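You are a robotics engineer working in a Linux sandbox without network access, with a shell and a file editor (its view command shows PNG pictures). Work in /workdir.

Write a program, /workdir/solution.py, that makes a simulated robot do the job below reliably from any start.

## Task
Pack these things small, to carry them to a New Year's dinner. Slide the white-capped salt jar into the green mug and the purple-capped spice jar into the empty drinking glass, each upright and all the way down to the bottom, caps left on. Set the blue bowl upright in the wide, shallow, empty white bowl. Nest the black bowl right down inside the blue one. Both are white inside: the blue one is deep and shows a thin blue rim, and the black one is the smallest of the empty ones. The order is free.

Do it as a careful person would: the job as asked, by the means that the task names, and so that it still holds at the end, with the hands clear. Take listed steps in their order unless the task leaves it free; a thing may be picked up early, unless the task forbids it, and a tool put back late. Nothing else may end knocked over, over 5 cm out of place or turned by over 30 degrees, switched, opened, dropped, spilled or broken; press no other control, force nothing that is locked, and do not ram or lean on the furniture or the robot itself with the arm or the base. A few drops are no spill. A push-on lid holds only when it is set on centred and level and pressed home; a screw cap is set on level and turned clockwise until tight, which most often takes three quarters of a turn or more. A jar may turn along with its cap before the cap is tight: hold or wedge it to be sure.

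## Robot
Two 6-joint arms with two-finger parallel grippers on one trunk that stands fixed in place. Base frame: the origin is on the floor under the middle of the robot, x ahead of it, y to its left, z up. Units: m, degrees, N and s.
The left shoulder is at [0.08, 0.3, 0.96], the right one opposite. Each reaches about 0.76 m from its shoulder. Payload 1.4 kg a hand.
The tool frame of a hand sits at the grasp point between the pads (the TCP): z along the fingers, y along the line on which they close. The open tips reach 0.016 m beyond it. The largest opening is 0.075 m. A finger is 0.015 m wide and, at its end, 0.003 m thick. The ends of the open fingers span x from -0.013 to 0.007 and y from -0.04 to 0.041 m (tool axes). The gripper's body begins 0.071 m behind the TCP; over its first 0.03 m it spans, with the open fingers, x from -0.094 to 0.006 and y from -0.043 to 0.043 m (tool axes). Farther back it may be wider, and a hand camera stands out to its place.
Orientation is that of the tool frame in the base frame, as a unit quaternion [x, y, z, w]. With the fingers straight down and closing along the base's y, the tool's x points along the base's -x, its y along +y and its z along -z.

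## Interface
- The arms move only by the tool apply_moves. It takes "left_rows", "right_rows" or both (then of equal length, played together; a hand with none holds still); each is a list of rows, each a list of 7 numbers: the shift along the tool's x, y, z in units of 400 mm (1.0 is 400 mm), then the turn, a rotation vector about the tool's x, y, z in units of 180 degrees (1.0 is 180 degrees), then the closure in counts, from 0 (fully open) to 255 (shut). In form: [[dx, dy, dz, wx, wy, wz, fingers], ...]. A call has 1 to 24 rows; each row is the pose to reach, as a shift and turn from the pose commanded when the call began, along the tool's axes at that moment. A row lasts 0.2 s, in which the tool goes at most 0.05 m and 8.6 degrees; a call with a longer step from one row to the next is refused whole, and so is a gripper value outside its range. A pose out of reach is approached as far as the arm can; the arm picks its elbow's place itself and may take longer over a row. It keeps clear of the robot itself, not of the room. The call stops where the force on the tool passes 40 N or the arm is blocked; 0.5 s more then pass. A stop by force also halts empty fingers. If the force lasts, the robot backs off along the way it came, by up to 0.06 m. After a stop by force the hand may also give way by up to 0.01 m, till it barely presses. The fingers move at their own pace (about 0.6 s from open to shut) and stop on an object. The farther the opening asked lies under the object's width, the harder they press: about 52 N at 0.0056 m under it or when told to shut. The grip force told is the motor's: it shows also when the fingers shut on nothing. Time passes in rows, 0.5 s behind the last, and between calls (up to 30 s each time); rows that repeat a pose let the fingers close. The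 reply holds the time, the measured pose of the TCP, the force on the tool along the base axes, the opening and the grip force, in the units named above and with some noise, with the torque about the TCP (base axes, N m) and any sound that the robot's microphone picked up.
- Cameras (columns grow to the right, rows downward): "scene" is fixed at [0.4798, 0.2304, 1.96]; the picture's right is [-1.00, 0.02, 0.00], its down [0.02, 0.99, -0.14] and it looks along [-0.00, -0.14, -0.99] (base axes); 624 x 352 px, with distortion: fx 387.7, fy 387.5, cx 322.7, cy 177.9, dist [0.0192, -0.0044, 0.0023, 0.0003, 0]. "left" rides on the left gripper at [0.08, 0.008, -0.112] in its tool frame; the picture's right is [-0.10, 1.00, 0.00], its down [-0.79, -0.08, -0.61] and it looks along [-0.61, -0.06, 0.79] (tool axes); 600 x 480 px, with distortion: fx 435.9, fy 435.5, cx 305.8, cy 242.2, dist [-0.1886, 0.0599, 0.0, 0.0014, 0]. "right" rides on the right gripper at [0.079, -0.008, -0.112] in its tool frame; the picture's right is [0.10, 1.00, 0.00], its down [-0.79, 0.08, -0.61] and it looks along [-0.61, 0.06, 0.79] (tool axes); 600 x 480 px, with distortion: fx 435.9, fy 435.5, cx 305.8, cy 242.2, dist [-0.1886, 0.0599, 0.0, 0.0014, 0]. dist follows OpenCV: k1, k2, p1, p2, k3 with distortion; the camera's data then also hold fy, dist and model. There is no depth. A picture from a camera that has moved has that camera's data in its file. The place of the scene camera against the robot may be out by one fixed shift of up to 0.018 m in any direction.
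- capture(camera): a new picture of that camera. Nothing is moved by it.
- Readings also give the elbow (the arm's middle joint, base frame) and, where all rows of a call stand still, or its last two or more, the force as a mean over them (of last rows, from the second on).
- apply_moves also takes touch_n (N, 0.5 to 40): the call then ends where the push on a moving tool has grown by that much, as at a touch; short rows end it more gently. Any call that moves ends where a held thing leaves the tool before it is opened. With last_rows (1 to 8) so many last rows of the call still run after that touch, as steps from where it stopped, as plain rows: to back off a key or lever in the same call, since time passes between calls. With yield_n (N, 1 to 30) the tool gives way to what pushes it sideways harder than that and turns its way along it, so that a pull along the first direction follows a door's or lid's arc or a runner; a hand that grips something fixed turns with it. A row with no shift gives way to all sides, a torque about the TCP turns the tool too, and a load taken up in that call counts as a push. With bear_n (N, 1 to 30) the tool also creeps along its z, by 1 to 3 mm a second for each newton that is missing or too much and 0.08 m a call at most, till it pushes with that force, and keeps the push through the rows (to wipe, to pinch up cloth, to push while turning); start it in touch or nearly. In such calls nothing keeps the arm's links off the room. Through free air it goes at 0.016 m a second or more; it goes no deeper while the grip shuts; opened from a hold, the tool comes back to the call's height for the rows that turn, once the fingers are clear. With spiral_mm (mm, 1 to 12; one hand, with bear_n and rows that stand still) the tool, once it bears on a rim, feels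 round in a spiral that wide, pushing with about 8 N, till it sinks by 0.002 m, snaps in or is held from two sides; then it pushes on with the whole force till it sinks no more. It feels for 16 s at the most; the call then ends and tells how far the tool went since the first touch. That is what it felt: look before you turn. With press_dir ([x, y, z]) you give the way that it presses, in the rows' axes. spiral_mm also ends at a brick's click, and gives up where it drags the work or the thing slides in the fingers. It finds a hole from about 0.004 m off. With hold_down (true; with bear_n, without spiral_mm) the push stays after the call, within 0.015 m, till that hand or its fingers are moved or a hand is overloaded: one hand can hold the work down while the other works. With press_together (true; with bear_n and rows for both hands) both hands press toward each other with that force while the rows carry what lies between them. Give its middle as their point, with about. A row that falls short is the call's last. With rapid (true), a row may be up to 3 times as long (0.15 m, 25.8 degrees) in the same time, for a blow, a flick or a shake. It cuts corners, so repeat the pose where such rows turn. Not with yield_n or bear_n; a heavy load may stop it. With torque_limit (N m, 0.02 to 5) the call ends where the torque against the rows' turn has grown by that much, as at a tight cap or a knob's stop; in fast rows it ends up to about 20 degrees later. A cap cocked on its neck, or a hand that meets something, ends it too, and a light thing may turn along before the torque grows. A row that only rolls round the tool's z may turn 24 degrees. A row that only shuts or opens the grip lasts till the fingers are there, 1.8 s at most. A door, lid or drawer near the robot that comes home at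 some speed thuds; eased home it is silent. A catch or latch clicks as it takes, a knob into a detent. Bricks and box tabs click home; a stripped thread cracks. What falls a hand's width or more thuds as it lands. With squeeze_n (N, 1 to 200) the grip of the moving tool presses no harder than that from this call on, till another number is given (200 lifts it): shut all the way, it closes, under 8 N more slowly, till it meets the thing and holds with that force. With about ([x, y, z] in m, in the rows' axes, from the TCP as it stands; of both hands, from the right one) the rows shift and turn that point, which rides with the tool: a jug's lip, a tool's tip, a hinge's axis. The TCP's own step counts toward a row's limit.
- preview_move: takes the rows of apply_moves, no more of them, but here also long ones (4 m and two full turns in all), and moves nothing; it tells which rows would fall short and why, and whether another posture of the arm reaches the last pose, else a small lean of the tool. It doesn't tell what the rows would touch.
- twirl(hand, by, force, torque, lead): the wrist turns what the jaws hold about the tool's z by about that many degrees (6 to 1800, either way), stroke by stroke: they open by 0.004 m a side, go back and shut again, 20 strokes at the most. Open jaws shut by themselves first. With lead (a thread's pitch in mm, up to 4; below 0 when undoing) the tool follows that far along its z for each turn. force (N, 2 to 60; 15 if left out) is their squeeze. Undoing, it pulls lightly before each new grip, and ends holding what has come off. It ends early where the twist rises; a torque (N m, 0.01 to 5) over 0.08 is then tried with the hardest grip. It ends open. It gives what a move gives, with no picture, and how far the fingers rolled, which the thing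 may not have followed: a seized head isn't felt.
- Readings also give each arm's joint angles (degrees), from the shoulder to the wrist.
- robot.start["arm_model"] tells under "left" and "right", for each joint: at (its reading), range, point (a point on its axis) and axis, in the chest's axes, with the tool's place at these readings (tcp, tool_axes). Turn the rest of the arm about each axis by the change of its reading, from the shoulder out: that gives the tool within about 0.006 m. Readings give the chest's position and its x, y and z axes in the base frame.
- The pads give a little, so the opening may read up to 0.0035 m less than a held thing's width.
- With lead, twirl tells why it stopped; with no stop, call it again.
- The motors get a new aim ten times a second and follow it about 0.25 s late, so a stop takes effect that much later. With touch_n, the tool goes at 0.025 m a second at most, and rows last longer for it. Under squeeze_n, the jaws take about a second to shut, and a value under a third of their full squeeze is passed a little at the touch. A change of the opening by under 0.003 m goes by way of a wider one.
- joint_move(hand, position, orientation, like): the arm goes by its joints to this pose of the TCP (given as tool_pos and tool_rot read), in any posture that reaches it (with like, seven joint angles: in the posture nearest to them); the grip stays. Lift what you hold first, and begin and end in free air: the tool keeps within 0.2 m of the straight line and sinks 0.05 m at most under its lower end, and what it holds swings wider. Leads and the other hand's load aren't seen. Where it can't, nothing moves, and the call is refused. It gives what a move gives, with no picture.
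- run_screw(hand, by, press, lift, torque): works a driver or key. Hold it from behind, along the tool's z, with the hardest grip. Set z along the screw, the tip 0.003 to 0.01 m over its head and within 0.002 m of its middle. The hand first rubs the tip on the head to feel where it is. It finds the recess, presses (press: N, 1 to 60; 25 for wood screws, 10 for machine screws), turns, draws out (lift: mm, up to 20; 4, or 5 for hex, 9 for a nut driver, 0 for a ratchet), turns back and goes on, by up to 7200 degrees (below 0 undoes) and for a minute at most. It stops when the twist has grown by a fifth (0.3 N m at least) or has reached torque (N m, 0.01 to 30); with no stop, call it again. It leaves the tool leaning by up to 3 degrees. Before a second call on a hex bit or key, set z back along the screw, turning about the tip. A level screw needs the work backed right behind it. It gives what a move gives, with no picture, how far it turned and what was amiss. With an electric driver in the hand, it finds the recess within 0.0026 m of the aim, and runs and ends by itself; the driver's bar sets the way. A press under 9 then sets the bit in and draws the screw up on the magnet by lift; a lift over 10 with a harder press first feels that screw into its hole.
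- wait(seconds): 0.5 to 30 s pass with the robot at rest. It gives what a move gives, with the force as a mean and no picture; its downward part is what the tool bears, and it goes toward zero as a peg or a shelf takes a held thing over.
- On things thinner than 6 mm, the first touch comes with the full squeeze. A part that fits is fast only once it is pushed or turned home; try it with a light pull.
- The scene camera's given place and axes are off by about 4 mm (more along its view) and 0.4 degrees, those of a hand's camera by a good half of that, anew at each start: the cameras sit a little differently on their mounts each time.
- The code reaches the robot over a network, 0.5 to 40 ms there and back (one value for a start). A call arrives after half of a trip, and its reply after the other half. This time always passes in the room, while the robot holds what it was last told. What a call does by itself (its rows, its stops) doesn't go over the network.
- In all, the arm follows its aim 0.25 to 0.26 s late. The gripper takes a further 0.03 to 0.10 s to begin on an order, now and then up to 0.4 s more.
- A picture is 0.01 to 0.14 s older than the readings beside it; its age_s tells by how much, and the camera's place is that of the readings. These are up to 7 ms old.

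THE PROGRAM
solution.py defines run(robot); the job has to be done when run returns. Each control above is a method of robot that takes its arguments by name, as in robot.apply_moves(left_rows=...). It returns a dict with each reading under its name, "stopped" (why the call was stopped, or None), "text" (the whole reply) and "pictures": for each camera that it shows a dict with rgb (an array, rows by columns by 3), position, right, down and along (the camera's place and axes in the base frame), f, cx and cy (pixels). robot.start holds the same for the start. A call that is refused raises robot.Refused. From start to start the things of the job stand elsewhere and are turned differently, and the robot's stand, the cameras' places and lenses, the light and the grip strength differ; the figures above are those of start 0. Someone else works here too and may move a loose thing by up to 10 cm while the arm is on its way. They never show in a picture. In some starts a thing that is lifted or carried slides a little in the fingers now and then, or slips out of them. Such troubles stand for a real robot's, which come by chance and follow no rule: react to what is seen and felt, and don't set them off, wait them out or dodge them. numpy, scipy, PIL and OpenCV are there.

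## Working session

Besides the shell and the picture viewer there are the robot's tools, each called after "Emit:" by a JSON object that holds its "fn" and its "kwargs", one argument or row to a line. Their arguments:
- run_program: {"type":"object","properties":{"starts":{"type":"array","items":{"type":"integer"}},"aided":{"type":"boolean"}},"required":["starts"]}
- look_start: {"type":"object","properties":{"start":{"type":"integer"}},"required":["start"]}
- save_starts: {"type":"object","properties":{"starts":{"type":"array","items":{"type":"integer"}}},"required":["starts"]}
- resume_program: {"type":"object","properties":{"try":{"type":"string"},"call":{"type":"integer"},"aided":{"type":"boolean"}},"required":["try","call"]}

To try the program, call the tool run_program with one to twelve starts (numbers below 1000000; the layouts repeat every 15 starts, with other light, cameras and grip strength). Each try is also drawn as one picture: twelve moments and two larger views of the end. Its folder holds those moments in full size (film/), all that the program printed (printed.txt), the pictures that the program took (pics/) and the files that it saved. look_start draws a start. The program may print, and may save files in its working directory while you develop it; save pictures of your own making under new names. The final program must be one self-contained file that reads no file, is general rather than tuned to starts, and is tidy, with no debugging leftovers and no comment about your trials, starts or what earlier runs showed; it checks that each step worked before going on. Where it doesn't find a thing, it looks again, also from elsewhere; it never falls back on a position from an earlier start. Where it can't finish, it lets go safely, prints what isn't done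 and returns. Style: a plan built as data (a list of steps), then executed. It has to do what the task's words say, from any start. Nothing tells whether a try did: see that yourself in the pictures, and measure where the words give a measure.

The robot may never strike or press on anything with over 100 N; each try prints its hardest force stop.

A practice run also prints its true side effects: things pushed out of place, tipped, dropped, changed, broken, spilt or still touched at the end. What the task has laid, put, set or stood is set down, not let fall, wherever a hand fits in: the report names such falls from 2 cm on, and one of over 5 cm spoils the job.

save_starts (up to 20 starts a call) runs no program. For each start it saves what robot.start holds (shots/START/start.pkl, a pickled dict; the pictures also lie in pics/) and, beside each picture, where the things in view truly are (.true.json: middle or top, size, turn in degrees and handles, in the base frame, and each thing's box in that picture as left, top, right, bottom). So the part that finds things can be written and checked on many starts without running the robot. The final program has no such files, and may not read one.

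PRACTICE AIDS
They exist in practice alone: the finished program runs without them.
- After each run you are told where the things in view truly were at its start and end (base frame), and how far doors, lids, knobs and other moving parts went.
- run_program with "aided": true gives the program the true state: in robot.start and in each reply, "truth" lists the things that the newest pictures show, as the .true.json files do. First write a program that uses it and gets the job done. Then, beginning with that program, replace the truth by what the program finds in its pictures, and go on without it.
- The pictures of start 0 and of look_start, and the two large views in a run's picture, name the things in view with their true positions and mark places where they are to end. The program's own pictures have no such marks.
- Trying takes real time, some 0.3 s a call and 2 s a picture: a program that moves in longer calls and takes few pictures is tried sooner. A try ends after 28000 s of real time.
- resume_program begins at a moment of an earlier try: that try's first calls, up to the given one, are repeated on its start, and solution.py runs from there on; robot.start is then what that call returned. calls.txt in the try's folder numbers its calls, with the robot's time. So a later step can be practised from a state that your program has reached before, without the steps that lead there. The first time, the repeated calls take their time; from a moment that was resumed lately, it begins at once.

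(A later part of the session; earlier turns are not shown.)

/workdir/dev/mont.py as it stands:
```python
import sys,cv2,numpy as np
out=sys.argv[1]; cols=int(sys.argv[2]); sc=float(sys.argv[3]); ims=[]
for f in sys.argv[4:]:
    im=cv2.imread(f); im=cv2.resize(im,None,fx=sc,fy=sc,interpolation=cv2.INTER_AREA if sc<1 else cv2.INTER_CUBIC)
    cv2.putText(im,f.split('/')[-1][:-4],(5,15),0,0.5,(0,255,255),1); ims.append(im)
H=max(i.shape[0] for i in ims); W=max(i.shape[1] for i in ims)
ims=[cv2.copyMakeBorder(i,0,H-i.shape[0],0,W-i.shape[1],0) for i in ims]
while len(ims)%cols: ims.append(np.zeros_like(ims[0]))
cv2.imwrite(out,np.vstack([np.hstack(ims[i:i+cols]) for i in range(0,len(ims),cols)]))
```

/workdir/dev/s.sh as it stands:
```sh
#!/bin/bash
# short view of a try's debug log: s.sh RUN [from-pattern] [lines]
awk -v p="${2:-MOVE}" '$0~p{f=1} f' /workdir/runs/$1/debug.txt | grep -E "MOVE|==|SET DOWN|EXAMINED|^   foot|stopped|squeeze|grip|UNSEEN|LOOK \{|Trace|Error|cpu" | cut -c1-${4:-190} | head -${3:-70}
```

Emit:
{"fn": "run_program", "kwargs": {
  "starts": [15,18,20,21,22,23,24,25],
  "aided": true
}}

```text
start 15: the program ran to its end; ended at 368 s after 290 calls; force stops 0; side effects: none; picture: runs/011_start15/film.png
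truly, at the start (base frame, m): coarse salt jar middle [0.665, -0.14, 0.954], turned -90.0 degrees; mug middle [0.7, 0.095, 0.961], turned -161.0 degrees; garlic powder jar middle [0.665, 0.231, 0.957], turned -162.0 degrees; tumbler middle [0.645, 0.337, 0.96], turned -78.0 degrees; noodle bowl middle [0.505, -0.168, 0.956], turned -72.0 degrees; pasta bowl middle [0.489, 0.086, 0.936], turned -180.0 degrees; cereal bowl middle [0.487, 0.357, 0.948], turned -95.0 degrees; oven mode dial middle [0.367, -0.58, 0.812], turned to 0.0 degrees (shut 0.0, open 270.0); top drawer middle [0.628, -0.199, 0.784], slid to 0.0 (shut 0.0, open 0.475); garlic powder cap middle [0.665, 0.231, 0.995], turned -162.0 degrees; pan cupboard door middle [0.429, 0.291, 0.513], turned to 0.0 degrees (shut 0.0, open 108.0); teaspoon middle [0.545, -0.591, 0.921], turned -90.0 degrees; coarse salt cap middle [0.665, -0.14, 0.989], turned -90.0 degrees; second drawer middle [0.628, -0.199, 0.639], slid to 0.0 (shut 0.0, open 0.475); black pepper jar middle [0.725, -0.215, 0.957], turned -70.0 degrees; rear left burner knob middle [0.719, -0.443, 0.925], turned to 0.0 degrees (shut 0.0, open 150.0)
truly, at the end (base frame, m): coarse salt jar middle [0.719, 0.108, 0.961], turned -105.0 degrees; mug middle [0.697, 0.099, 0.961], turned -159.0 degrees; garlic powder jar middle [0.651, 0.337, 0.969], turned -136.0 degrees; tumbler middle [0.645, 0.337, 0.96], turned -78.0 degrees; noodle bowl middle [0.488, 0.083, 0.963], turned -37.0 degrees; pasta bowl middle [0.489, 0.085, 0.936], turned 180.0 degrees; cereal bowl middle [0.504, 0.245, 0.962], turned -119.0 degrees; oven mode dial middle [0.367, -0.58, 0.812], turned to 0.0 degrees (shut 0.0, open 270.0); teaspoon middle [0.545, -0.591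, 0.921], turned -90.0 degrees; rice glass middle [0.54, -0.7, 0.96], turned -90.0 degrees
truly, parts that move: oven mode dial turns from 0 (shut) to 270 (open) degrees: 0 at the start, 0 to 0 on the way, 0 at the end; top drawer slides from 0 (shut) to 475 (open) mm: 0 at the start, 0 to 0 on the way, 0 at the end; pan cupboard door turns from 0 (shut) to 108 (open) degrees: 0 at the start, 0 to 0 on the way, 0 at the end; second drawer slides from 0 (shut) to 475 (open) mm: 0 at the start, 0 to 0 on the way, 0 at the end; rear left burner knob turns from 0 (shut) to 150 (open) degrees: 0 at the start, 0 to 0 on the way, 0 at the end; pepper mill crank turns from 0 (shut) to 360 (open) degrees: 0 at the start, 0 to 0 on the way, 0 at the end; kitchen scale tare button slides from 0 (shut) to 2 (open) mm: -0 at the start, -0 to -0 on the way, -0 at the end; front left burner knob turns from 0 (shut) to 150 (open) degrees: 0 at the start, 0 to 0 on the way, 0 at the end
blue bowl: the blue bowl has moved
black bowl: the left arm was stopped: stopped in row 11 (left hand): the held thing left the tool; the commanded pose is now the measured one
salt jar: the left hand is held back on its way down
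salt jar: the left hand is held back on its way down
Not done: the black bowl isn't in the blue bowl.

start 18: the program ran to its end; ended at 352 s after 264 calls; force stops 0; side effects: none; picture: runs/011_start18/film.png
truly, at the start (base frame, m): coarse salt jar middle [0.665, -0.19, 0.954], turned -90.0 degrees; mug middle [0.73, -0.005, 0.961], turned -76.0 degrees; garlic powder jar middle [0.679, 0.193, 0.957], turned -59.0 degrees; tumbler middle [0.641, 0.331, 0.96], turned -35.0 degrees; noodle bowl middle [0.473, -0.288, 0.956], turned 177.0 degrees; pasta bowl middle [0.506, 0.062, 0.936], turned 99.0 degrees; cereal bowl middle [0.493, 0.305, 0.948], turned -178.0 degrees; top drawer middle [0.628, -0.249, 0.784], slid to 0.0 (shut 0.0, open 0.475); pan cupboard door middle [0.429, 0.241, 0.513], turned to 0.0 degrees (shut 0.0, open 108.0); garlic powder cap middle [0.679, 0.193, 0.995], turned -59.0 degrees; coarse salt cap middle [0.665, -0.19, 0.989], turned -90.0 degrees; second drawer middle [0.628, -0.249, 0.639], slid to 0.0 (shut 0.0, open 0.475); rear left burner knob middle [0.719, -0.493, 0.925], turned to 0.0 degrees (shut 0.0, open 150.0)
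truly, at the end (base frame, m): coarse salt jar middle [0.735, 0.016, 0.961], turned -69.0 degrees; mug middle [0.733, -0.004, 0.961], turned -77.0 degrees; garlic powder jar middle [0.645, 0.335, 0.969], turned -84.0 degrees; tumbler middle [0.641, 0.331, 0.96], turned -35.0 degrees; noodle bowl middle [0.508, 0.063, 0.963], turned -144.0 degrees; pasta bowl middle [0.506, 0.062, 0.936], turned 99.0 degrees; cereal bowl middle [0.509, 0.064, 0.972], turned 158.0 degrees
truly, parts that move: top drawer slides from 0 (shut) to 475 (open) mm: 0 at the start, 0 to 0 on the way, 0 at the end; pan cupboard door turns from 0 (shut) to 108 (open) degrees: 0 at the start, 0 to 0 on the way, 0 at the end; second drawer slides from 0 (shut) to 475 (open) mm: 0 at the start, 0 to 0 on the way, 0 at the end; rear left burner knob turns from 0 (shut) to 150 (open) degrees: 0 at the start, 0 to 0 on the way, 0 at the end; oven mode dial turns from 0 (shut) to 270 (open) degrees: 0 at the start, 0 to 0 on the way, 0 at the end; pepper mill crank turns from 0 (shut) to 360 (open) degrees: 0 at the start, 0 to 0 on the way, 0 at the end; kitchen scale tare button slides from 0 (shut) to 2 (open) mm: -0 at the start, -0 to -0 on the way, -0 at the end; front left burner knob turns from 0 (shut) to 150 (open) degrees: 0 at the start, 0 to 0 on the way, 0 at the end
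spice jar: the left arm was stopped: stopped in row 9 (left hand): the held thing left the tool; the commanded pose is now the measured one
salt jar: the salt jar isn't seen at its place
Not done: the blue bowl isn't in the white bowl.
Not done: the black bowl isn't in the blue bowl.

start 20: the program ran to its end; ended at 564 s after 345 calls; force stops 0; side effects: none; picture: runs/011_start20/film.png
truly, at the start (base frame, m): coarse salt jar middle [0.665, -0.09, 0.954], turned -90.0 degrees; mug middle [0.745, 0.132, 0.961], turned 98.0 degrees; garlic powder jar middle [0.706, 0.238, 0.957], turned -74.0 degrees; tumbler middle [0.643, 0.428, 0.96], turned 0.0 degrees; noodle bowl middle [0.496, -0.132, 0.956], turned 122.0 degrees; pasta bowl middle [0.53, 0.16, 0.936], turned -90.0 degrees; cereal bowl middle [0.493, 0.378, 0.948], turned -6.0 degrees; oven mode dial middle [0.367, -0.53, 0.812], turned to 0.0 degrees (shut 0.0, open 270.0); teaspoon middle [0.545, -0.541, 0.921], turned -90.0 degrees; top drawer middle [0.628, -0.149, 0.784], slid to 0.0 (shut 0.0, open 0.475); pan cupboard door middle [0.429, 0.341, 0.513], turned to 0.0 degrees (shut 0.0, open 108.0); garlic powder cap middle [0.706, 0.238, 0.995], turned -74.0 degrees; rice glass middle [0.54, -0.65, 0.96], turned -90.0 degrees; rear left burner knob middle [0.719, -0.393, 0.925], turned to 0.0 degrees (shut 0.0, open 150.0); coarse salt cap middle [0.665, -0.09, 0.989], turned -90.0 degrees; second drawer middle [0.628, -0.149, 0.639], slid to 0.0 (shut 0.0, open 0.475)
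truly, at the end (base frame, m): coarse salt jar middle [0.665, -0.09, 0.954], turned -90.0 degrees; mug middle [0.745, 0.132, 0.961], turned 98.0 degrees; garlic powder jar middle [0.649, 0.433, 0.969], turned -67.0 degrees; tumbler middle [0.643, 0.429, 0.96], turned -1.0 degrees; noodle bowl middle [0.532, 0.161, 0.963], turned 151.0 degrees; pasta bowl middle [0.53, 0.16, 0.936], turned -90.0 degrees; cereal bowl middle [0.532, 0.161, 0.971], turned -29.0 degrees; oven mode dial middle [0.367, -0.53, 0.812], turned to 0.0 degrees (shut 0.0, open 270.0); teaspoon middle [0.545, -0.541, 0.921], turned -90.0 degrees; rice glass middle [0.54, -0.65, 0.96], turned -90.0 degrees
truly, parts that move: oven mode dial turns from 0 (shut) to 270 (open) degrees: 0 at the start, 0 to 0 on the way, 0 at the end; top drawer slides from 0 (shut) to 475 (open) mm: 0 at the start, 0 to 0 on the way, 0 at the end; pan cupboard door turns from 0 (shut) to 108 (open) degrees: 0 at the start, 0 to 0 on the way, 0 at the end; rear left burner knob turns from 0 (shut) to 150 (open) degrees: 0 at the start, 0 to 0 on the way, 0 at the end; second drawer slides from 0 (shut) to 475 (open) mm: 0 at the start, 0 to 0 on the way, 0 at the end; pepper mill crank turns from 0 (shut) to 360 (open) degrees: 0 at the start, 0 to 0 on the way, 0 at the end; kitchen scale tare button slides from 0 (shut) to 2 (open) mm: -0 at the start, -0 to -0 on the way, -0 at the end; front left burner knob turns from 0 (shut) to 150 (open) degrees: 0 at the start, 0 to 0 on the way, 0 at the end
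salt jar: the salt jar isn't seen at its place
salt jar: the salt jar isn't seen at its place
salt jar: the salt jar isn't seen at its place
salt jar: the salt jar isn't seen at its place
salt jar: the salt jar isn't seen at its place
salt jar: the salt jar isn't seen at its place
salt jar: the salt jar isn't seen at its place
salt jar: the salt jar isn't seen at its place
salt jar: the salt jar isn't seen at its place
salt jar: the salt jar isn't seen at its place
Not done: the salt jar isn't in the green mug.

start 21: the program ran to its end; ended at 291 s after 227 calls; force stops 0; side effects: none; picture: runs/011_start21/film.png
truly, at the start (base frame, m): coarse salt jar middle [0.665, -0.09, 0.954], turned -90.0 degrees; mug middle [0.724, 0.025, 0.961], turned 7.0 degrees; garlic powder jar middle [0.708, 0.246, 0.957], turned -89.0 degrees; tumbler middle [0.635, 0.395, 0.96], turned -104.0 degrees; noodle bowl middle [0.505, -0.159, 0.956], turned 80.0 degrees; pasta bowl middle [0.493, 0.186, 0.936], turned 92.0 degrees; cereal bowl middle [0.469, 0.425, 0.948], turned 70.0 degrees; teaspoon middle [0.545, -0.541, 0.921], turned -90.0 degrees; top drawer middle [0.628, -0.149, 0.784], slid to 0.0 (shut 0.0, open 0.475); pan cupboard door middle [0.429, 0.341, 0.513], turned to 0.0 degrees (shut 0.0, open 108.0); garlic powder cap middle [0.708, 0.246, 0.995], turned -89.0 degrees; rear left burner knob middle [0.719, -0.393, 0.925], turned to 0.0 degrees (shut 0.0, open 150.0); coarse salt cap middle [0.665, -0.09, 0.989], turned -90.0 degrees; second drawer middle [0.628, -0.149, 0.639], slid to 0.0 (shut 0.0, open 0.475); black pepper jar middle [0.725, -0.165, 0.957], turned -70.0 degrees
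truly, at the end (base frame, m): mug middle [0.724, 0.025, 0.961], turned 7.0 degrees; garlic powder jar middle [0.633, 0.398, 0.969], turned -30.0 degrees; tumbler middle [0.635, 0.395, 0.96], turned -104.0 degrees; noodle bowl middle [0.495, 0.185, 0.963], turned 109.0 degrees; pasta bowl middle [0.493, 0.186, 0.936], turned 92.0 degrees; cereal bowl middle [0.497, 0.185, 0.973], turned 41.0 degrees; teaspoon middle [0.545, -0.541, 0.921], turned -90.0 degrees; rice glass middle [0.54, -0.65, 0.96], turned -90.0 degrees
truly, parts that move: top drawer slides from 0 (shut) to 475 (open) mm: 0 at the start, 0 to 0 on the way, 0 at the end; pan cupboard door turns from 0 (shut) to 108 (open) degrees: 0 at the start, 0 to 0 on the way, 0 at the end; rear left burner knob turns from 0 (shut) to 150 (open) degrees: 0 at the start, 0 to 0 on the way, 0 at the end; second drawer slides from 0 (shut) to 475 (open) mm: 0 at the start, 0 to 0 on the way, 0 at the end; oven mode dial turns from 0 (shut) to 270 (open) degrees: 0 at the start, 0 to 0 on the way, 0 at the end; pepper mill crank turns from 0 (shut) to 360 (open) degrees: 0 at the start, 0 to 0 on the way, 0 at the end; kitchen scale tare button slides from 0 (shut) to 2 (open) mm: -0 at the start, -0 to -0 on the way, -0 at the end; front left burner knob turns from 0 (shut) to 150 (open) degrees: 0 at the start, 0 to 0 on the way, 0 at the end

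start 22: the program ran to its end; ended at 287 s after 226 calls; force stops 0; side effects: none; picture: runs/011_start22/film.png
truly, at the start (base frame, m): coarse salt jar middle [0.615, -0.09, 0.954], turned -90.0 degrees; mug middle [0.687, 0.036, 0.961], turned 136.0 degrees; garlic powder jar middle [0.657, 0.209, 0.957], turned -126.0 degrees; tumbler middle [0.6, 0.41, 0.96], turned -90.0 degrees; noodle bowl middle [0.458, -0.129, 0.956], turned -173.0 degrees; pasta bowl middle [0.48, 0.16, 0.936], turned -90.0 degrees; cereal bowl middle [0.45, 0.464, 0.948], turned 174.0 degrees; oven mode dial middle [0.317, -0.53, 0.812], turned to 0.0 degrees (shut 0.0, open 270.0); teaspoon middle [0.495, -0.541, 0.921], turned -90.0 degrees; rice glass middle [0.49, -0.65, 0.96], turned -90.0 degrees; top drawer middle [0.578, -0.149, 0.784], slid to 0.0 (shut 0.0, open 0.475); rear left burner knob middle [0.669, -0.393, 0.925], turned to 0.0 degrees (shut 0.0, open 150.0); pan cupboard door middle [0.379, 0.341, 0.513], turned to 0.0 degrees (shut 0.0, open 108.0); front left burner knob middle [0.669, -0.493, 0.925], turned to 0.0 degrees (shut 0.0, open 150.0); garlic powder cap middle [0.657, 0.209, 0.995], turned -126.0 degrees; second drawer middle [0.578, -0.149, 0.639], slid to 0.0 (shut 0.0, open 0.475)
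truly, at the end (base frame, m): coarse salt jar middle [0.705, 0.026, 0.961], turned -86.0 degrees; mug middle [0.688, 0.036, 0.961], turned 134.0 degrees; garlic powder jar middle [0.603, 0.409, 0.969], turned -61.0 degrees; tumbler middle [0.6, 0.41, 0.96], turned -90.0 degrees; noodle bowl middle [0.48, 0.159, 0.963], turned -148.0 degrees; pasta bowl middle [0.48, 0.16, 0.936], turned -90.0 degrees; cereal bowl middle [0.481, 0.158, 0.972], turned 129.0 degrees; oven mode dial middle [0.317, -0.53, 0.812], turned to 0.0 degrees (shut 0.0, open 270.0); teaspoon middle [0.495, -0.541, 0.921], turned -90.0 degrees; rice glass middle [0.49, -0.65, 0.96], turned -90.0 degrees; garlic powder cap middle [0.603, 0.409, 1.007], turned -61.0 degrees
truly, parts that move: oven mode dial turns from 0 (shut) to 270 (open) degrees: 0 at the start, 0 to 0 on the way, 0 at the end; top drawer slides from 0 (shut) to 475 (open) mm: 0 at the start, 0 to 0 on the way, 0 at the end; rear left burner knob turns from 0 (shut) to 150 (open) degrees: 0 at the start, 0 to 0 on the way, 0 at the end; pan cupboard door turns from 0 (shut) to 108 (open) degrees: 0 at the start, 0 to 0 on the way, 0 at the end; front left burner knob turns from 0 (shut) to 150 (open) degrees: 0 at the start, 0 to 0 on the way, 0 at the end; second drawer slides from 0 (shut) to 475 (open) mm: 0 at the start, 0 to 0 on the way, 0 at the end; pepper mill crank turns from 0 (shut) to 360 (open) degrees: 0 at the start, 0 to 0 on the way, 0 at the end; kitchen scale tare button slides from 0 (shut) to 2 (open) mm: -0 at the start, -0 to -0 on the way, -0 at the end

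start 23: the program ran to its end; ended at 405 s after 318 calls; force stops 0; side effects: none; picture: runs/011_start23/film.png
truly, at the start (base frame, m): coarse salt jar middle [0.665, -0.19, 0.954], turned -90.0 degrees; mug middle [0.747, 0.005, 0.961], turned -85.0 degrees; garlic powder jar middle [0.694, 0.152, 0.957], turned 136.0 degrees; tumbler middle [0.653, 0.353, 0.96], turned -9.0 degrees; noodle bowl middle [0.472, -0.196, 0.956], turned -2.0 degrees; pasta bowl middle [0.519, 0.042, 0.936], turned 93.0 degrees; cereal bowl middle [0.496, 0.359, 0.948], turned 96.0 degrees; top drawer middle [0.628, -0.249, 0.784], slid to 0.0 (shut 0.0, open 0.475); coarse salt cap middle [0.665, -0.19, 0.989], turned -90.0 degrees; pan cupboard door middle [0.429, 0.241, 0.513], turned to 0.0 degrees (shut 0.0, open 108.0); second drawer middle [0.628, -0.249, 0.639], slid to 0.0 (shut 0.0, open 0.475); black pepper jar middle [0.725, -0.265, 0.957], turned -70.0 degrees; garlic powder cap middle [0.694, 0.152, 0.995], turned 136.0 degrees; black pepper cap middle [0.725, -0.265, 0.995], turned -70.0 degrees
truly, at the end (base frame, m): coarse salt jar middle [0.75, 0.025, 0.961], turned -98.0 degrees; mug middle [0.746, 0.005, 0.961], turned -84.0 degrees; garlic powder jar middle [0.657, 0.358, 0.969], turned -153.0 degrees; tumbler middle [0.653, 0.353, 0.96], turned -9.0 degrees; noodle bowl middle [0.524, 0.039, 0.963], turned 21.0 degrees; pasta bowl middle [0.519, 0.042, 0.936], turned 92.0 degrees; cereal bowl middle [0.521, 0.042, 0.973], turned 68.0 degrees
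truly, parts that move: top drawer slides from 0 (shut) to 475 (open) mm: 0 at the start, 0 to 0 on the way, 0 at the end; pan cupboard door turns from 0 (shut) to 108 (open) degrees: 0 at the start, 0 to 0 on the way, 0 at the end; second drawer slides from 0 (shut) to 475 (open) mm: 0 at the start, 0 to 0 on the way, 0 at the end; pepper mill crank turns from 0 (shut) to 360 (open) degrees: 0 at the start, 0 to 0 on the way, 0 at the end; rear left burner knob turns from 0 (shut) to 150 (open) degrees: 0 at the start, 0 to 0 on the way, 0 at the end; kitchen scale tare button slides from 0 (shut) to 2 (open) mm: -0 at the start, -0 to -0 on the way, -0 at the end; oven mode dial turns from 0 (shut) to 270 (open) degrees: 0 at the start, 0 to 0 on the way, 0 at the end; front left burner knob turns from 0 (shut) to 150 (open) degrees: 0 at the start, 0 to 0 on the way, 0 at the end
black bowl: the left arm was stopped: stopped in row 11 (left hand): the held thing left the tool; the commanded pose is now the measured one
black bowl: the fingers haven't taken the black bowl well

start 24: the program ran to its end; ended at 281 s after 216 calls; force stops 0; side effects: none; picture: runs/011_start24/film.png
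truly, at the start (base frame, m): coarse salt jar middle [0.665, -0.29, 0.954], turned -90.0 degrees; mug middle [0.731, -0.075, 0.961], turned 101.0 degrees; tumbler middle [0.65, 0.284, 0.96], turned -8.0 degrees; noodle bowl middle [0.52, -0.319, 0.956], turned -179.0 degrees; pasta bowl middle [0.53, -0.04, 0.936], turned -90.0 degrees; cereal bowl middle [0.467, 0.219, 0.948], turned 9.0 degrees; top drawer middle [0.628, -0.349, 0.784], slid to 0.0 (shut 0.0, open 0.475); coarse salt cap middle [0.665, -0.29, 0.989], turned -90.0 degrees; second drawer middle [0.628, -0.349, 0.639], slid to 0.0 (shut 0.0, open 0.475); pan cupboard door middle [0.429, 0.141, 0.513], turned to 0.0 degrees (shut 0.0, open 108.0); black pepper jar middle [0.725, -0.365, 0.957], turned -70.0 degrees; garlic powder cap middle [0.682, 0.127, 0.995], turned -19.0 degrees; black pepper cap middle [0.725, -0.365, 0.995], turned -70.0 degrees; oven mode dial middle [0.367, -0.73, 0.812], turned to 0.0 degrees (shut 0.0, open 270.0)
truly, at the end (base frame, m): coarse salt jar middle [0.742, -0.09, 0.961], turned -50.0 degrees; mug middle [0.732, -0.075, 0.961], turned 102.0 degrees; garlic powder jar middle [0.647, 0.287, 0.969], turned -52.0 degrees; tumbler middle [0.65, 0.284, 0.96], turned -9.0 degrees; noodle bowl middle [0.532, -0.038, 0.963], turned -146.0 degrees; pasta bowl middle [0.53, -0.04, 0.936], turned -90.0 degrees; cereal bowl middle [0.533, -0.038, 0.973], turned -16.0 degrees
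truly, parts that move: top drawer slides from 0 (shut) to 475 (open) mm: 0 at the start, 0 to 0 on the way, 0 at the end; second drawer slides from 0 (shut) to 475 (open) mm: 0 at the start, 0 to 0 on the way, 0 at the end; pan cupboard door turns from 0 (shut) to 108 (open) degrees: 0 at the start, 0 to 0 on the way, 0 at the end; oven mode dial turns from 0 (shut) to 270 (open) degrees: 0 at the start, 0 to 0 on the way, 0 at the end; rear left burner knob turns from 0 (shut) to 150 (open) degrees: 0 at the start, 0 to 0 on the way, 0 at the end; pepper mill crank turns from 0 (shut) to 360 (open) degrees: 0 at the start, 0 to 0 on the way, 0 at the end; kitchen scale tare button slides from 0 (shut) to 2 (open) mm: -0 at the start, -0 to -0 on the way, -0 at the end; front left burner knob turns from 0 (shut) to 150 (open) degrees: 0 at the start, 0 to 0 on the way, 0 at the end

start 25: the program ran to its end; ended at 234 s after 180 calls; force stops 0; side effects: none; picture: runs/011_start25/film.png
truly, at the start (base frame, m): coarse salt jar middle [0.665, -0.29, 0.954], turned -90.0 degrees; mug middle [0.733, -0.082, 0.961], turned -140.0 degrees; garlic powder jar middle [0.682, 0.142, 0.957], turned 171.0 degrees; tumbler middle [0.631, 0.275, 0.96], turned -4.0 degrees; noodle bowl middle [0.501, -0.382, 0.956], turned -83.0 degrees; pasta bowl middle [0.502, -0.07, 0.936], turned -82.0 degrees; cereal bowl middle [0.48, 0.21, 0.948], turned 109.0 degrees; top drawer middle [0.628, -0.349, 0.784], slid to 0.0 (shut 0.0, open 0.475); coarse salt cap middle [0.665, -0.29, 0.989], turned -90.0 degrees; second drawer middle [0.628, -0.349, 0.639], slid to 0.0 (shut 0.0, open 0.475); garlic powder cap middle [0.682, 0.142, 0.995], turned 171.0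 degrees; pan cupboard door middle [0.429, 0.141, 0.513], turned to 0.0 degrees (shut 0.0, open 108.0); black pepper jar middle [0.725, -0.365, 0.957], turned -70.0 degrees; black pepper cap middle [0.725, -0.365, 0.995], turned -70.0 degrees
truly, at the end (base frame, m): coarse salt jar middle [0.665, -0.29, 0.954], turned -90.0 degrees; mug middle [0.733, -0.082, 0.961], turned -140.0 degrees; tumbler middle [0.631, 0.275, 0.96], turned -3.0 degrees; noodle bowl middle [0.5, -0.07, 0.963], turned -43.0 degrees; pasta bowl middle [0.502, -0.07, 0.936], turned -82.0 degrees; cereal bowl middle [0.5, -0.07, 0.973], turned 51.0 degrees
truly, parts that move: top drawer slides from 0 (shut) to 475 (open) mm: 0 at the start, 0 to 0 on the way, 0 at the end; second drawer slides from 0 (shut) to 475 (open) mm: 0 at the start, 0 to 0 on the way, 0 at the end; pan cupboard door turns from 0 (shut) to 108 (open) degrees: 0 at the start, 0 to 0 on the way, 0 at the end; rear left burner knob turns from 0 (shut) to 150 (open) degrees: 0 at the start, 0 to 0 on the way, 0 at the end; pepper mill crank turns from 0 (shut) to 360 (open) degrees: 0 at the start, 0 to 0 on the way, 0 at the end; kitchen scale tare button slides from 0 (shut) to 2 (open) mm: -0 at the start, -0 to -0 on the way, -0 at the end; oven mode dial turns from 0 (shut) to 270 (open) degrees: 0 at the start, 0 to 0 on the way, 0 at the end
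CRASH ent call last):
  File "solution.py", line 1746, in run
    try: _run(TAP)
         ~~~~^^^^^
  File "solution.py", line 1645, in run
    carry_out(room, step)
    ~~~~~~~~~^^^^^^^^^^^^
  File "solution.py", line 1624, in carry_out
    thing, container = room.things[step.thing], room.things[step.container]
                                                ~~~~~~~~~~~^^^^^^^^^^^^^^^^
KeyError: 'mug'
```

```bash
cd /workdir
dev/s.sh 011_start15 "MOVE black" 44 170; grep -A1 "UNSEEN" runs/011_start20/debug.txt | head -6 | cut -c1-200; grep -A1 "UNSEEN" runs/011_start18/debug.txt | cut -c1-200 | tail -8
```

```text
MOVE black left merit 25 pitch 46.0 blue [0.49 0.08 0.94]
== pick
  #163 l n2 t208 d[0. 0. 0.] p[480.1 283.6 993.5] F[1.0, 0.0, 1.0] w4.9 g51.7 {'squeeze_n': 50}  
LOOK   hand [-0.  -1.3 -0.9] grip [  7.9 -14.5   3.6] [ 5.5 -0.  -5.6] score 0.76 blue[-2.  -0.3  2.5]tilt1.0/0 black[-1.5 -0.3  2.2]tilt8.3/8
== place
  #169 l n11 t215 d[ -86.43 -140.31  -72.72] p[ 483.2  138.9 1138.9] F[0.4, 0.0, 1.2] w0.0 g35.1  stopped in row 11 (left hand): the held thing left the tool; the command
== step_back Trouble('the left arm was stopped: stopped in row 11 (left hand): the held thing left the tool; the commanded pose is now the measured one')
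LOOK  UNSEEN {'black'} blue[-2.   0.1  2.5]tilt1.0/0 black[ 19.8 -43.3 -14. ]tilt0.0/43
MOVE salt right merit 16 pitch 60.0 None [ 0.45 -0.22  0.91]
== pick
LOOK  UNSEEN {'black'} hand [-0.2  0.7  0.5] mug[-1.1  0.   1.1] salt[-0.3 -1.4 -2. ]
LOOK  UNSEEN {'black'} hand [ 1.4 -0.9  1.2] mug[-1.1 -0.   0.5] salt[ 0.3  0.2 -0.9]
LOOK  UNSEEN {'black'} hand [ 1.1 -0.1  0.4] mug[-1.1 -0.2  0.5] salt[ 0.   0.1 -0.9]
LOOK  UNSEEN {'black'} hand [ 0.3  0.2 -0.9] mug[-1.  -0.3  0.3]tilt0.6/0 salt[ 0.2  0.4 -0.5]
  #188 r n2 t245 d[0. 0. 0.] p[ 661.8 -140.2  996.4] F[3.5, 0.9, 0.3] w51.2 g51.8 {'squeeze_n': 50}  
LOOK  UNSEEN {'black'} hand [ 0.1  1.1 -0. ] grip [ 0. -0.  0.] [0. 0. 0.] score 0.85 mug[-1.1 -0.   0.3]tilt0.6/0 salt[ 0.7  1.4 -0.3]tilt0.9/1
== place
LOOK  UNSEEN {'black'} hand [-0.7  1.1 -0.1] grip [ 0.  0. -0.] [-0. -0.  0.] score 0.87 mug[-1.  -0.2  0.2]tilt0.6/0 salt[0.8 0.1 1.1]tilt0.6/1
LOOK  UNSEEN {'black'} hand [-0.3 -0.4  1. ] grip [0. 0. 0.] [-0.  0.  0.] score 0.82 mug[-1.1  0.1  0.4]tilt0.6/0 salt[0.9 1.7 1.9]tilt0.6/1
    SET DOWN [-3.1  2.2 -2.5] [-1.3  3.1 -0.5] sag [ 0.9 -1.3  2.5 -1.  -1.4  1.3] foot [ 459.7 -217.8  916.9] tilt 3.4 true (array([ 0.46, -0.22,  0.95]), 4)
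== let_go
== examine
LOOK  UNSEEN {'black'} hand [-0.7 -0.1  0.1] mug[-1.1  0.1  0.9]tilt0.6/0 salt[ 0.7 -0.4  0.8]
LOOK  UNSEEN {'black'} mug[-1.1 -0.1  0.9]tilt0.6/0 salt[ 0.4 -0.4  0.8]
EXAMINED mug[-1.1 -0.1  0.9]tilt0.6/0 salt[ 0.4 -0.4  0.8]
   foot [ 459.4 -217.4  914.8] tilt 0.0 in None
MOVE salt left merit 15 pitch 81.0 mug [0.72 0.1  0.92]
== pick
LOOK  UNSEEN {'black'} hand [-1.1 -0.9 -0.8] mug[-1.1 -0.   0.8]tilt0.6/0 salt[ 0.4 -0.4  1.3]
LOOK  UNSEEN {'black'} hand [0. 0. 0.] mug[-1.  -0.   0.8]tilt0.6/0 salt[ 0.5 -0.6  1.3]
LOOK  UNSEEN {'black'} hand [0. 0. 0.] mug[-1.1 -0.   0.8]tilt0.6/0 salt[ 0.2 -0.6  1.3]
LOOK  UNSEEN {'black'} hand [0. 0. 0.] mug[-1.1 -0.1  0.8]tilt0.6/0 salt[-0.  -0.3  1.3]
  #229 l n2 t292 d[0. 0. 0.] p[ 449.1 -218.2 1006.2] F[0.5, 1.5, 1.1] w51.3 g51.8 {'squeeze_n': 50}  
LOOK  UNSEEN {'black'} hand [0. 0. 0.] grip [-0.1  2.8 -0.2] [1.8 0.3 0.9] score 0.93 mug[-1.1 -0.1  0.8]tilt0.6/0 salt[ 0.6 -1.9  2.9]tilt0.6/1
== place
LOOK  UNSEEN {'black'} hand [0. 0. 0.] grip [-6.8 -2.2 11.2] [ 7.3 -6.5  3. ] score 0.71 mug[-0.8  0.4  0.8]tilt0.6/0 salt[ 5.8 -9.   3.5]tilt11.6/4
LOOK  UNSEEN {'black'} hand [1.  1.6 1.9] grip [0. 0. 0.] [-0.  0. -0.] score 0.68 mug[-1.7 -0.7  0.8]tilt0.6/0 salt[ 6.4 -8.2  3.7]tilt12.0/4
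LOOK  UNSEEN {'black'} hand [0.7 1.1 0.1] grip [-0. -0.  0.] [-0.  0.  0.] score 0.66 mug[-2.2 -0.8  0.8]tilt0.6/0 salt[  7.2 -10.7   3.5]tilt8.1/1
== step_back Trouble('the left hand is held back on its way down')
LOOK  UNSEEN {'black'} hand [ 0.4  0.6 -0.6] grip [ 0.  0. -0.] [-0.  0.  0.] score 0.66 mug[-3.1 -0.6  0.8]tilt0.6/0 salt[  7.3 -10.2   4.1]tilt8.3/1
== place
LOOK  UNSEEN {'black'} hand [0.1 0.2 0.2] grip [ 0.  0. -0.] [ 0. -0.  0.] score 0.65 mug[-2.8 -0.4  0.8]tilt0.6/0 salt[ 7.7 -9.9  3.4]tilt8.8/2
LOOK  UNSEEN {'black'} hand [-0.2 -0.2  0.4] grip [0. 0. 0.] [-0.  0. -0.] score 0.68 mug[-3.   0.1  0.8]tilt0.6/0 salt[ 6.6 -6.7  3.9]tilt11.9/4
== step_back Trouble('the left hand is held back on its way down')
LOOK  UNSEEN {'salt'} hand [ 0.6  1.2 -1.1] mug[-4.6 -6.8  1.8] salt[-5.3 -5.9 -0.1]
       whi89/138 blu68/151 bla121/121 mug19/43 gla42/49 sal0/25 spi28/28 pep27/27 || mug137/142
--
LOOK  UNSEEN {'salt'} hand [-0.6  2.7 -1.4] mug[-4.4 -7.   1.9] salt[-5.5 -5.1 -0.1]
       whi86/138 blu68/150 bla120/120 mug19/43 gla42/49 sal0/24 spi28/28 pep27/27 || mug141/167
--
LOOK  UNSEEN {'blue'} hand [0. 0. 0.] grip [0. 0. 0.] [-0. -0. -0.] score 0.60 mug[2.2 5.1 1.3] salt[ 0.2  3.5 -0.1]tilt4.0/5
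       whi15/34 blu7/50 bla43/43 gla24/48 sal16/16 spi30/35 pep28/28 || sal23/46
--
LOOK  UNSEEN {'white', 'blue'} hand [-1.2 -1.   0.9] mug[2.3 4.6 1.4] salt[-0.4  4.   0.8]
       whi6/35 blu10/44 bla28/29 mug22/46 gla25/48 sal27/27 spi30/35 pep28/28 || blu29/63 bla73/73 mug168/212 gla5/36 sal42/42 spi0/31
--
LOOK  UNSEEN {'blue'} mug[2.6 4.4 1.4] salt[-0.6  4.1  0.8]
       whi43/73 blu35/97 bla77/77 mug22/46 gla25/48 sal27/27 spi33/35 pep28/28
```

```bash
cd /workdir && R=runs/011_start20; n=$(grep -B40 -m1 UNSEEN $R/debug.txt | grep -o '#[0-9]*' | tail -1 | tr -d '#'); n=$(printf %03d $((n+2))); R2=runs/011_start15; echo $n; ls $R2 | grep "look2[34]"| tr '\n' ' '; grep -n "calibrated\|^found\|missing" runs/011_start20/debug.txt runs/011_start25/debug.txt | cut -c1-260; python3 dev/mont.py view/m.png 3 0.85 $R/look${n}s.jpg $R/look${n}h.jpg runs/011_start25/pics/001_scene.png $R2/look172s.jpg $R2/look232h.jpg $R2/look235h.jpg
```

```text
195
look233h.jpg look233s.jpg look236h.jpg look236s.jpg look241h.jpg look241s.jpg look244h.jpg look244s.jpg runs/011_start20/debug.txt:9:found white[ 0.2 -8.2  0.5] blue[ -5.3 -14.    0.6] black[-0.4 -3.2  0. ] mug[ 2.2 -8.2  0.5] glass[ 1.2 -2.1  0. ] salt[  0.  -12.2  -0. ] spice[ 1.1 -5.8  0. ]
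runs/011_start20/debug.txt:10:missing [] edge 0.3966473936120426
runs/011_start20/debug.txt:35:calibrated white[-3.7 -5.8  1.1] blue[-5.4 -6.5  1. ] black[-2.7 -5.4 -0.1] mug[-3.3 -7.4  0.5] glass[-1.9 -6.5 -0.3] salt[-4.2 -8.  -0.4] spice[-2.6 -6.6 -0.2]
runs/011_start25/debug.txt:9:found white[0.4 3.1 0.6] blue[ 0.  -1.1  0.5] black[0.9 6.9 0. ] glass[ 1.2  9.1 -0. ] salt[ 0.7 -0.4  0. ] spice[1.8 5.7 0. ]
runs/011_start25/debug.txt:10:missing ['mug'] edge 0.39891568432135094
runs/011_start25/debug.txt:11:found white[0.4 3.1 0.6] blue[ 0.1 -1.1  0.5] black[0.9 6.9 0. ] glass[ 1.3  9.1 -0. ] salt[ 0.7 -0.3  0. ] spice[1.4 5.1 0. ]
runs/011_start25/debug.txt:12:missing ['mug'] edge 0.3989142244204832
runs/011_start25/debug.txt:13:found white[0.4 3.1 0.6] blue[ 0.  -1.1  0.5] black[0.9 6.9 0. ] glass[ 1.3  9.1 -0. ] salt[ 0.7 -0.3  0. ] spice[1.3 5.3 0. ]
runs/011_start25/debug.txt:14:missing ['mug'] edge 0.3988766547251913
runs/011_start25/debug.txt:41:calibrated white[-3.   0.1  1.4] blue[-3.  -1.4  1.1] black[-3.2  0.   0.2] glass[-3.3  0.1 -0.3] salt[-2.1 -1.6 -1. ] spice[-3.1 -0.  -0.3][ WARN:0@0.023] global loadsave.cpp:275 findDecoder imread_('runs/011_start25/pics/001_scene.png'): can't open/read file: check file path/integrity
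Traceback (most recent call last):
  File "/workdir/dev/mont.py", line 4, in <module>
    im=cv2.imread(f); im=cv2.resize(im,None,fx=sc,fy=sc,interpolation=cv2.INTER_AREA if sc<1 else cv2.INTER_CUBIC)
                         ~~~~~~~~~~^^^^^^^^^^^^^^^^^^^^^^^^^^^^^^^^^^^^^^^^^^^^^^^^^^^^^^^^^^^^^^^^^^^^^^^^^^^^^^^
cv2.error: OpenCV(4.12.0) /io/opencv/modules/imgproc/src/resize.cpp:4208: error: (-215:Assertion failed) !ssize.empty() in function 'resize'
```

View /workdir/view/m.png

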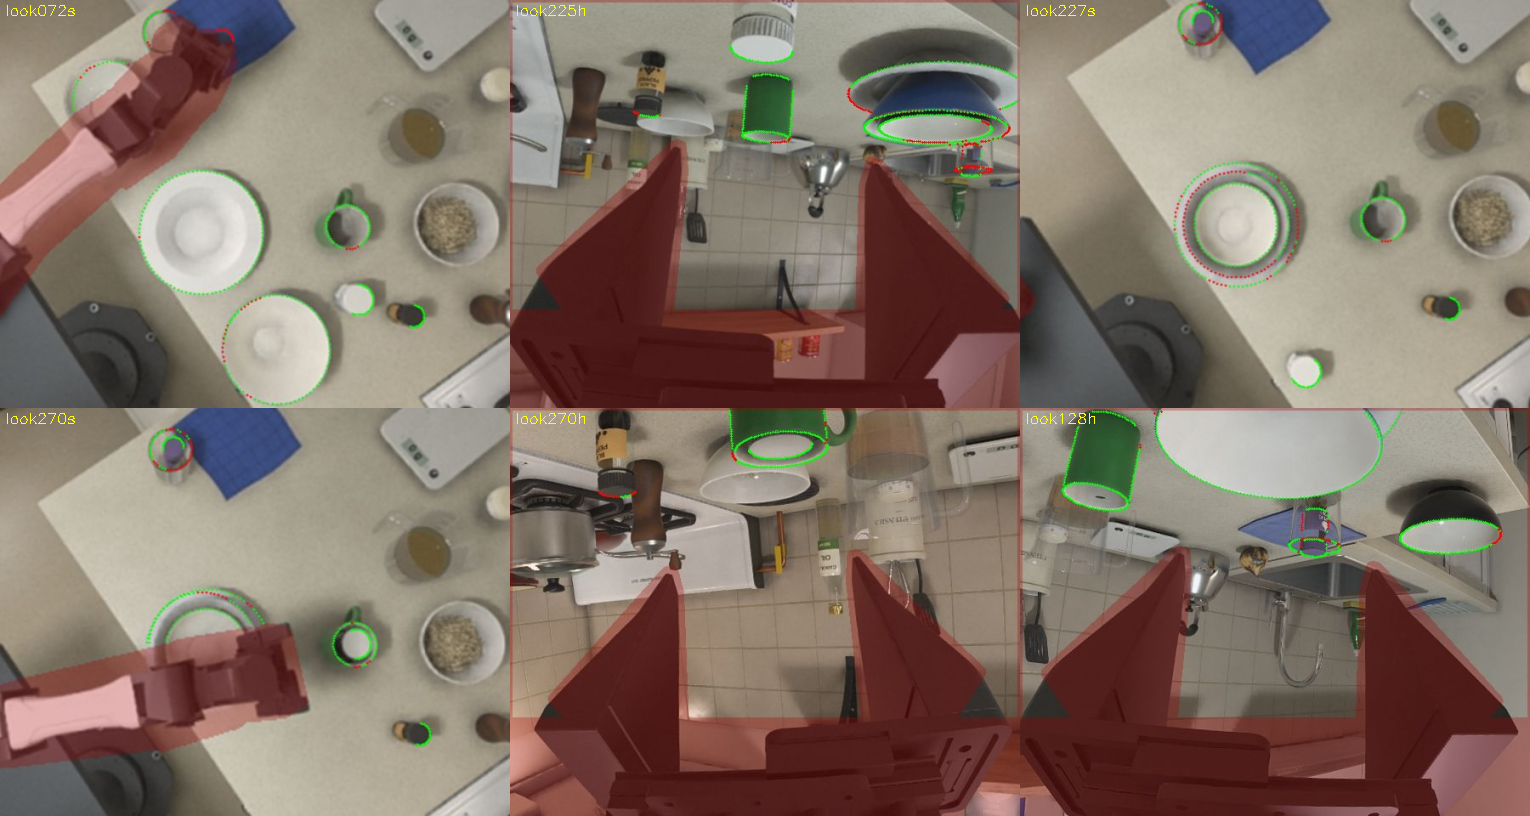

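```bash
cd /workdir && R=runs/011_start20; n=195; R2=runs/011_start15; python3 dev/mont.py view/m.png 3 0.85 $R/look${n}s.jpg $R/look${n}h.jpg $(ls runs/011_start25/pics/*_scene.png | sed -n 2p) $R2/look172s.jpg $R2/look233h.jpg $R2/look236h.jpg
```

```text
(no output)
```

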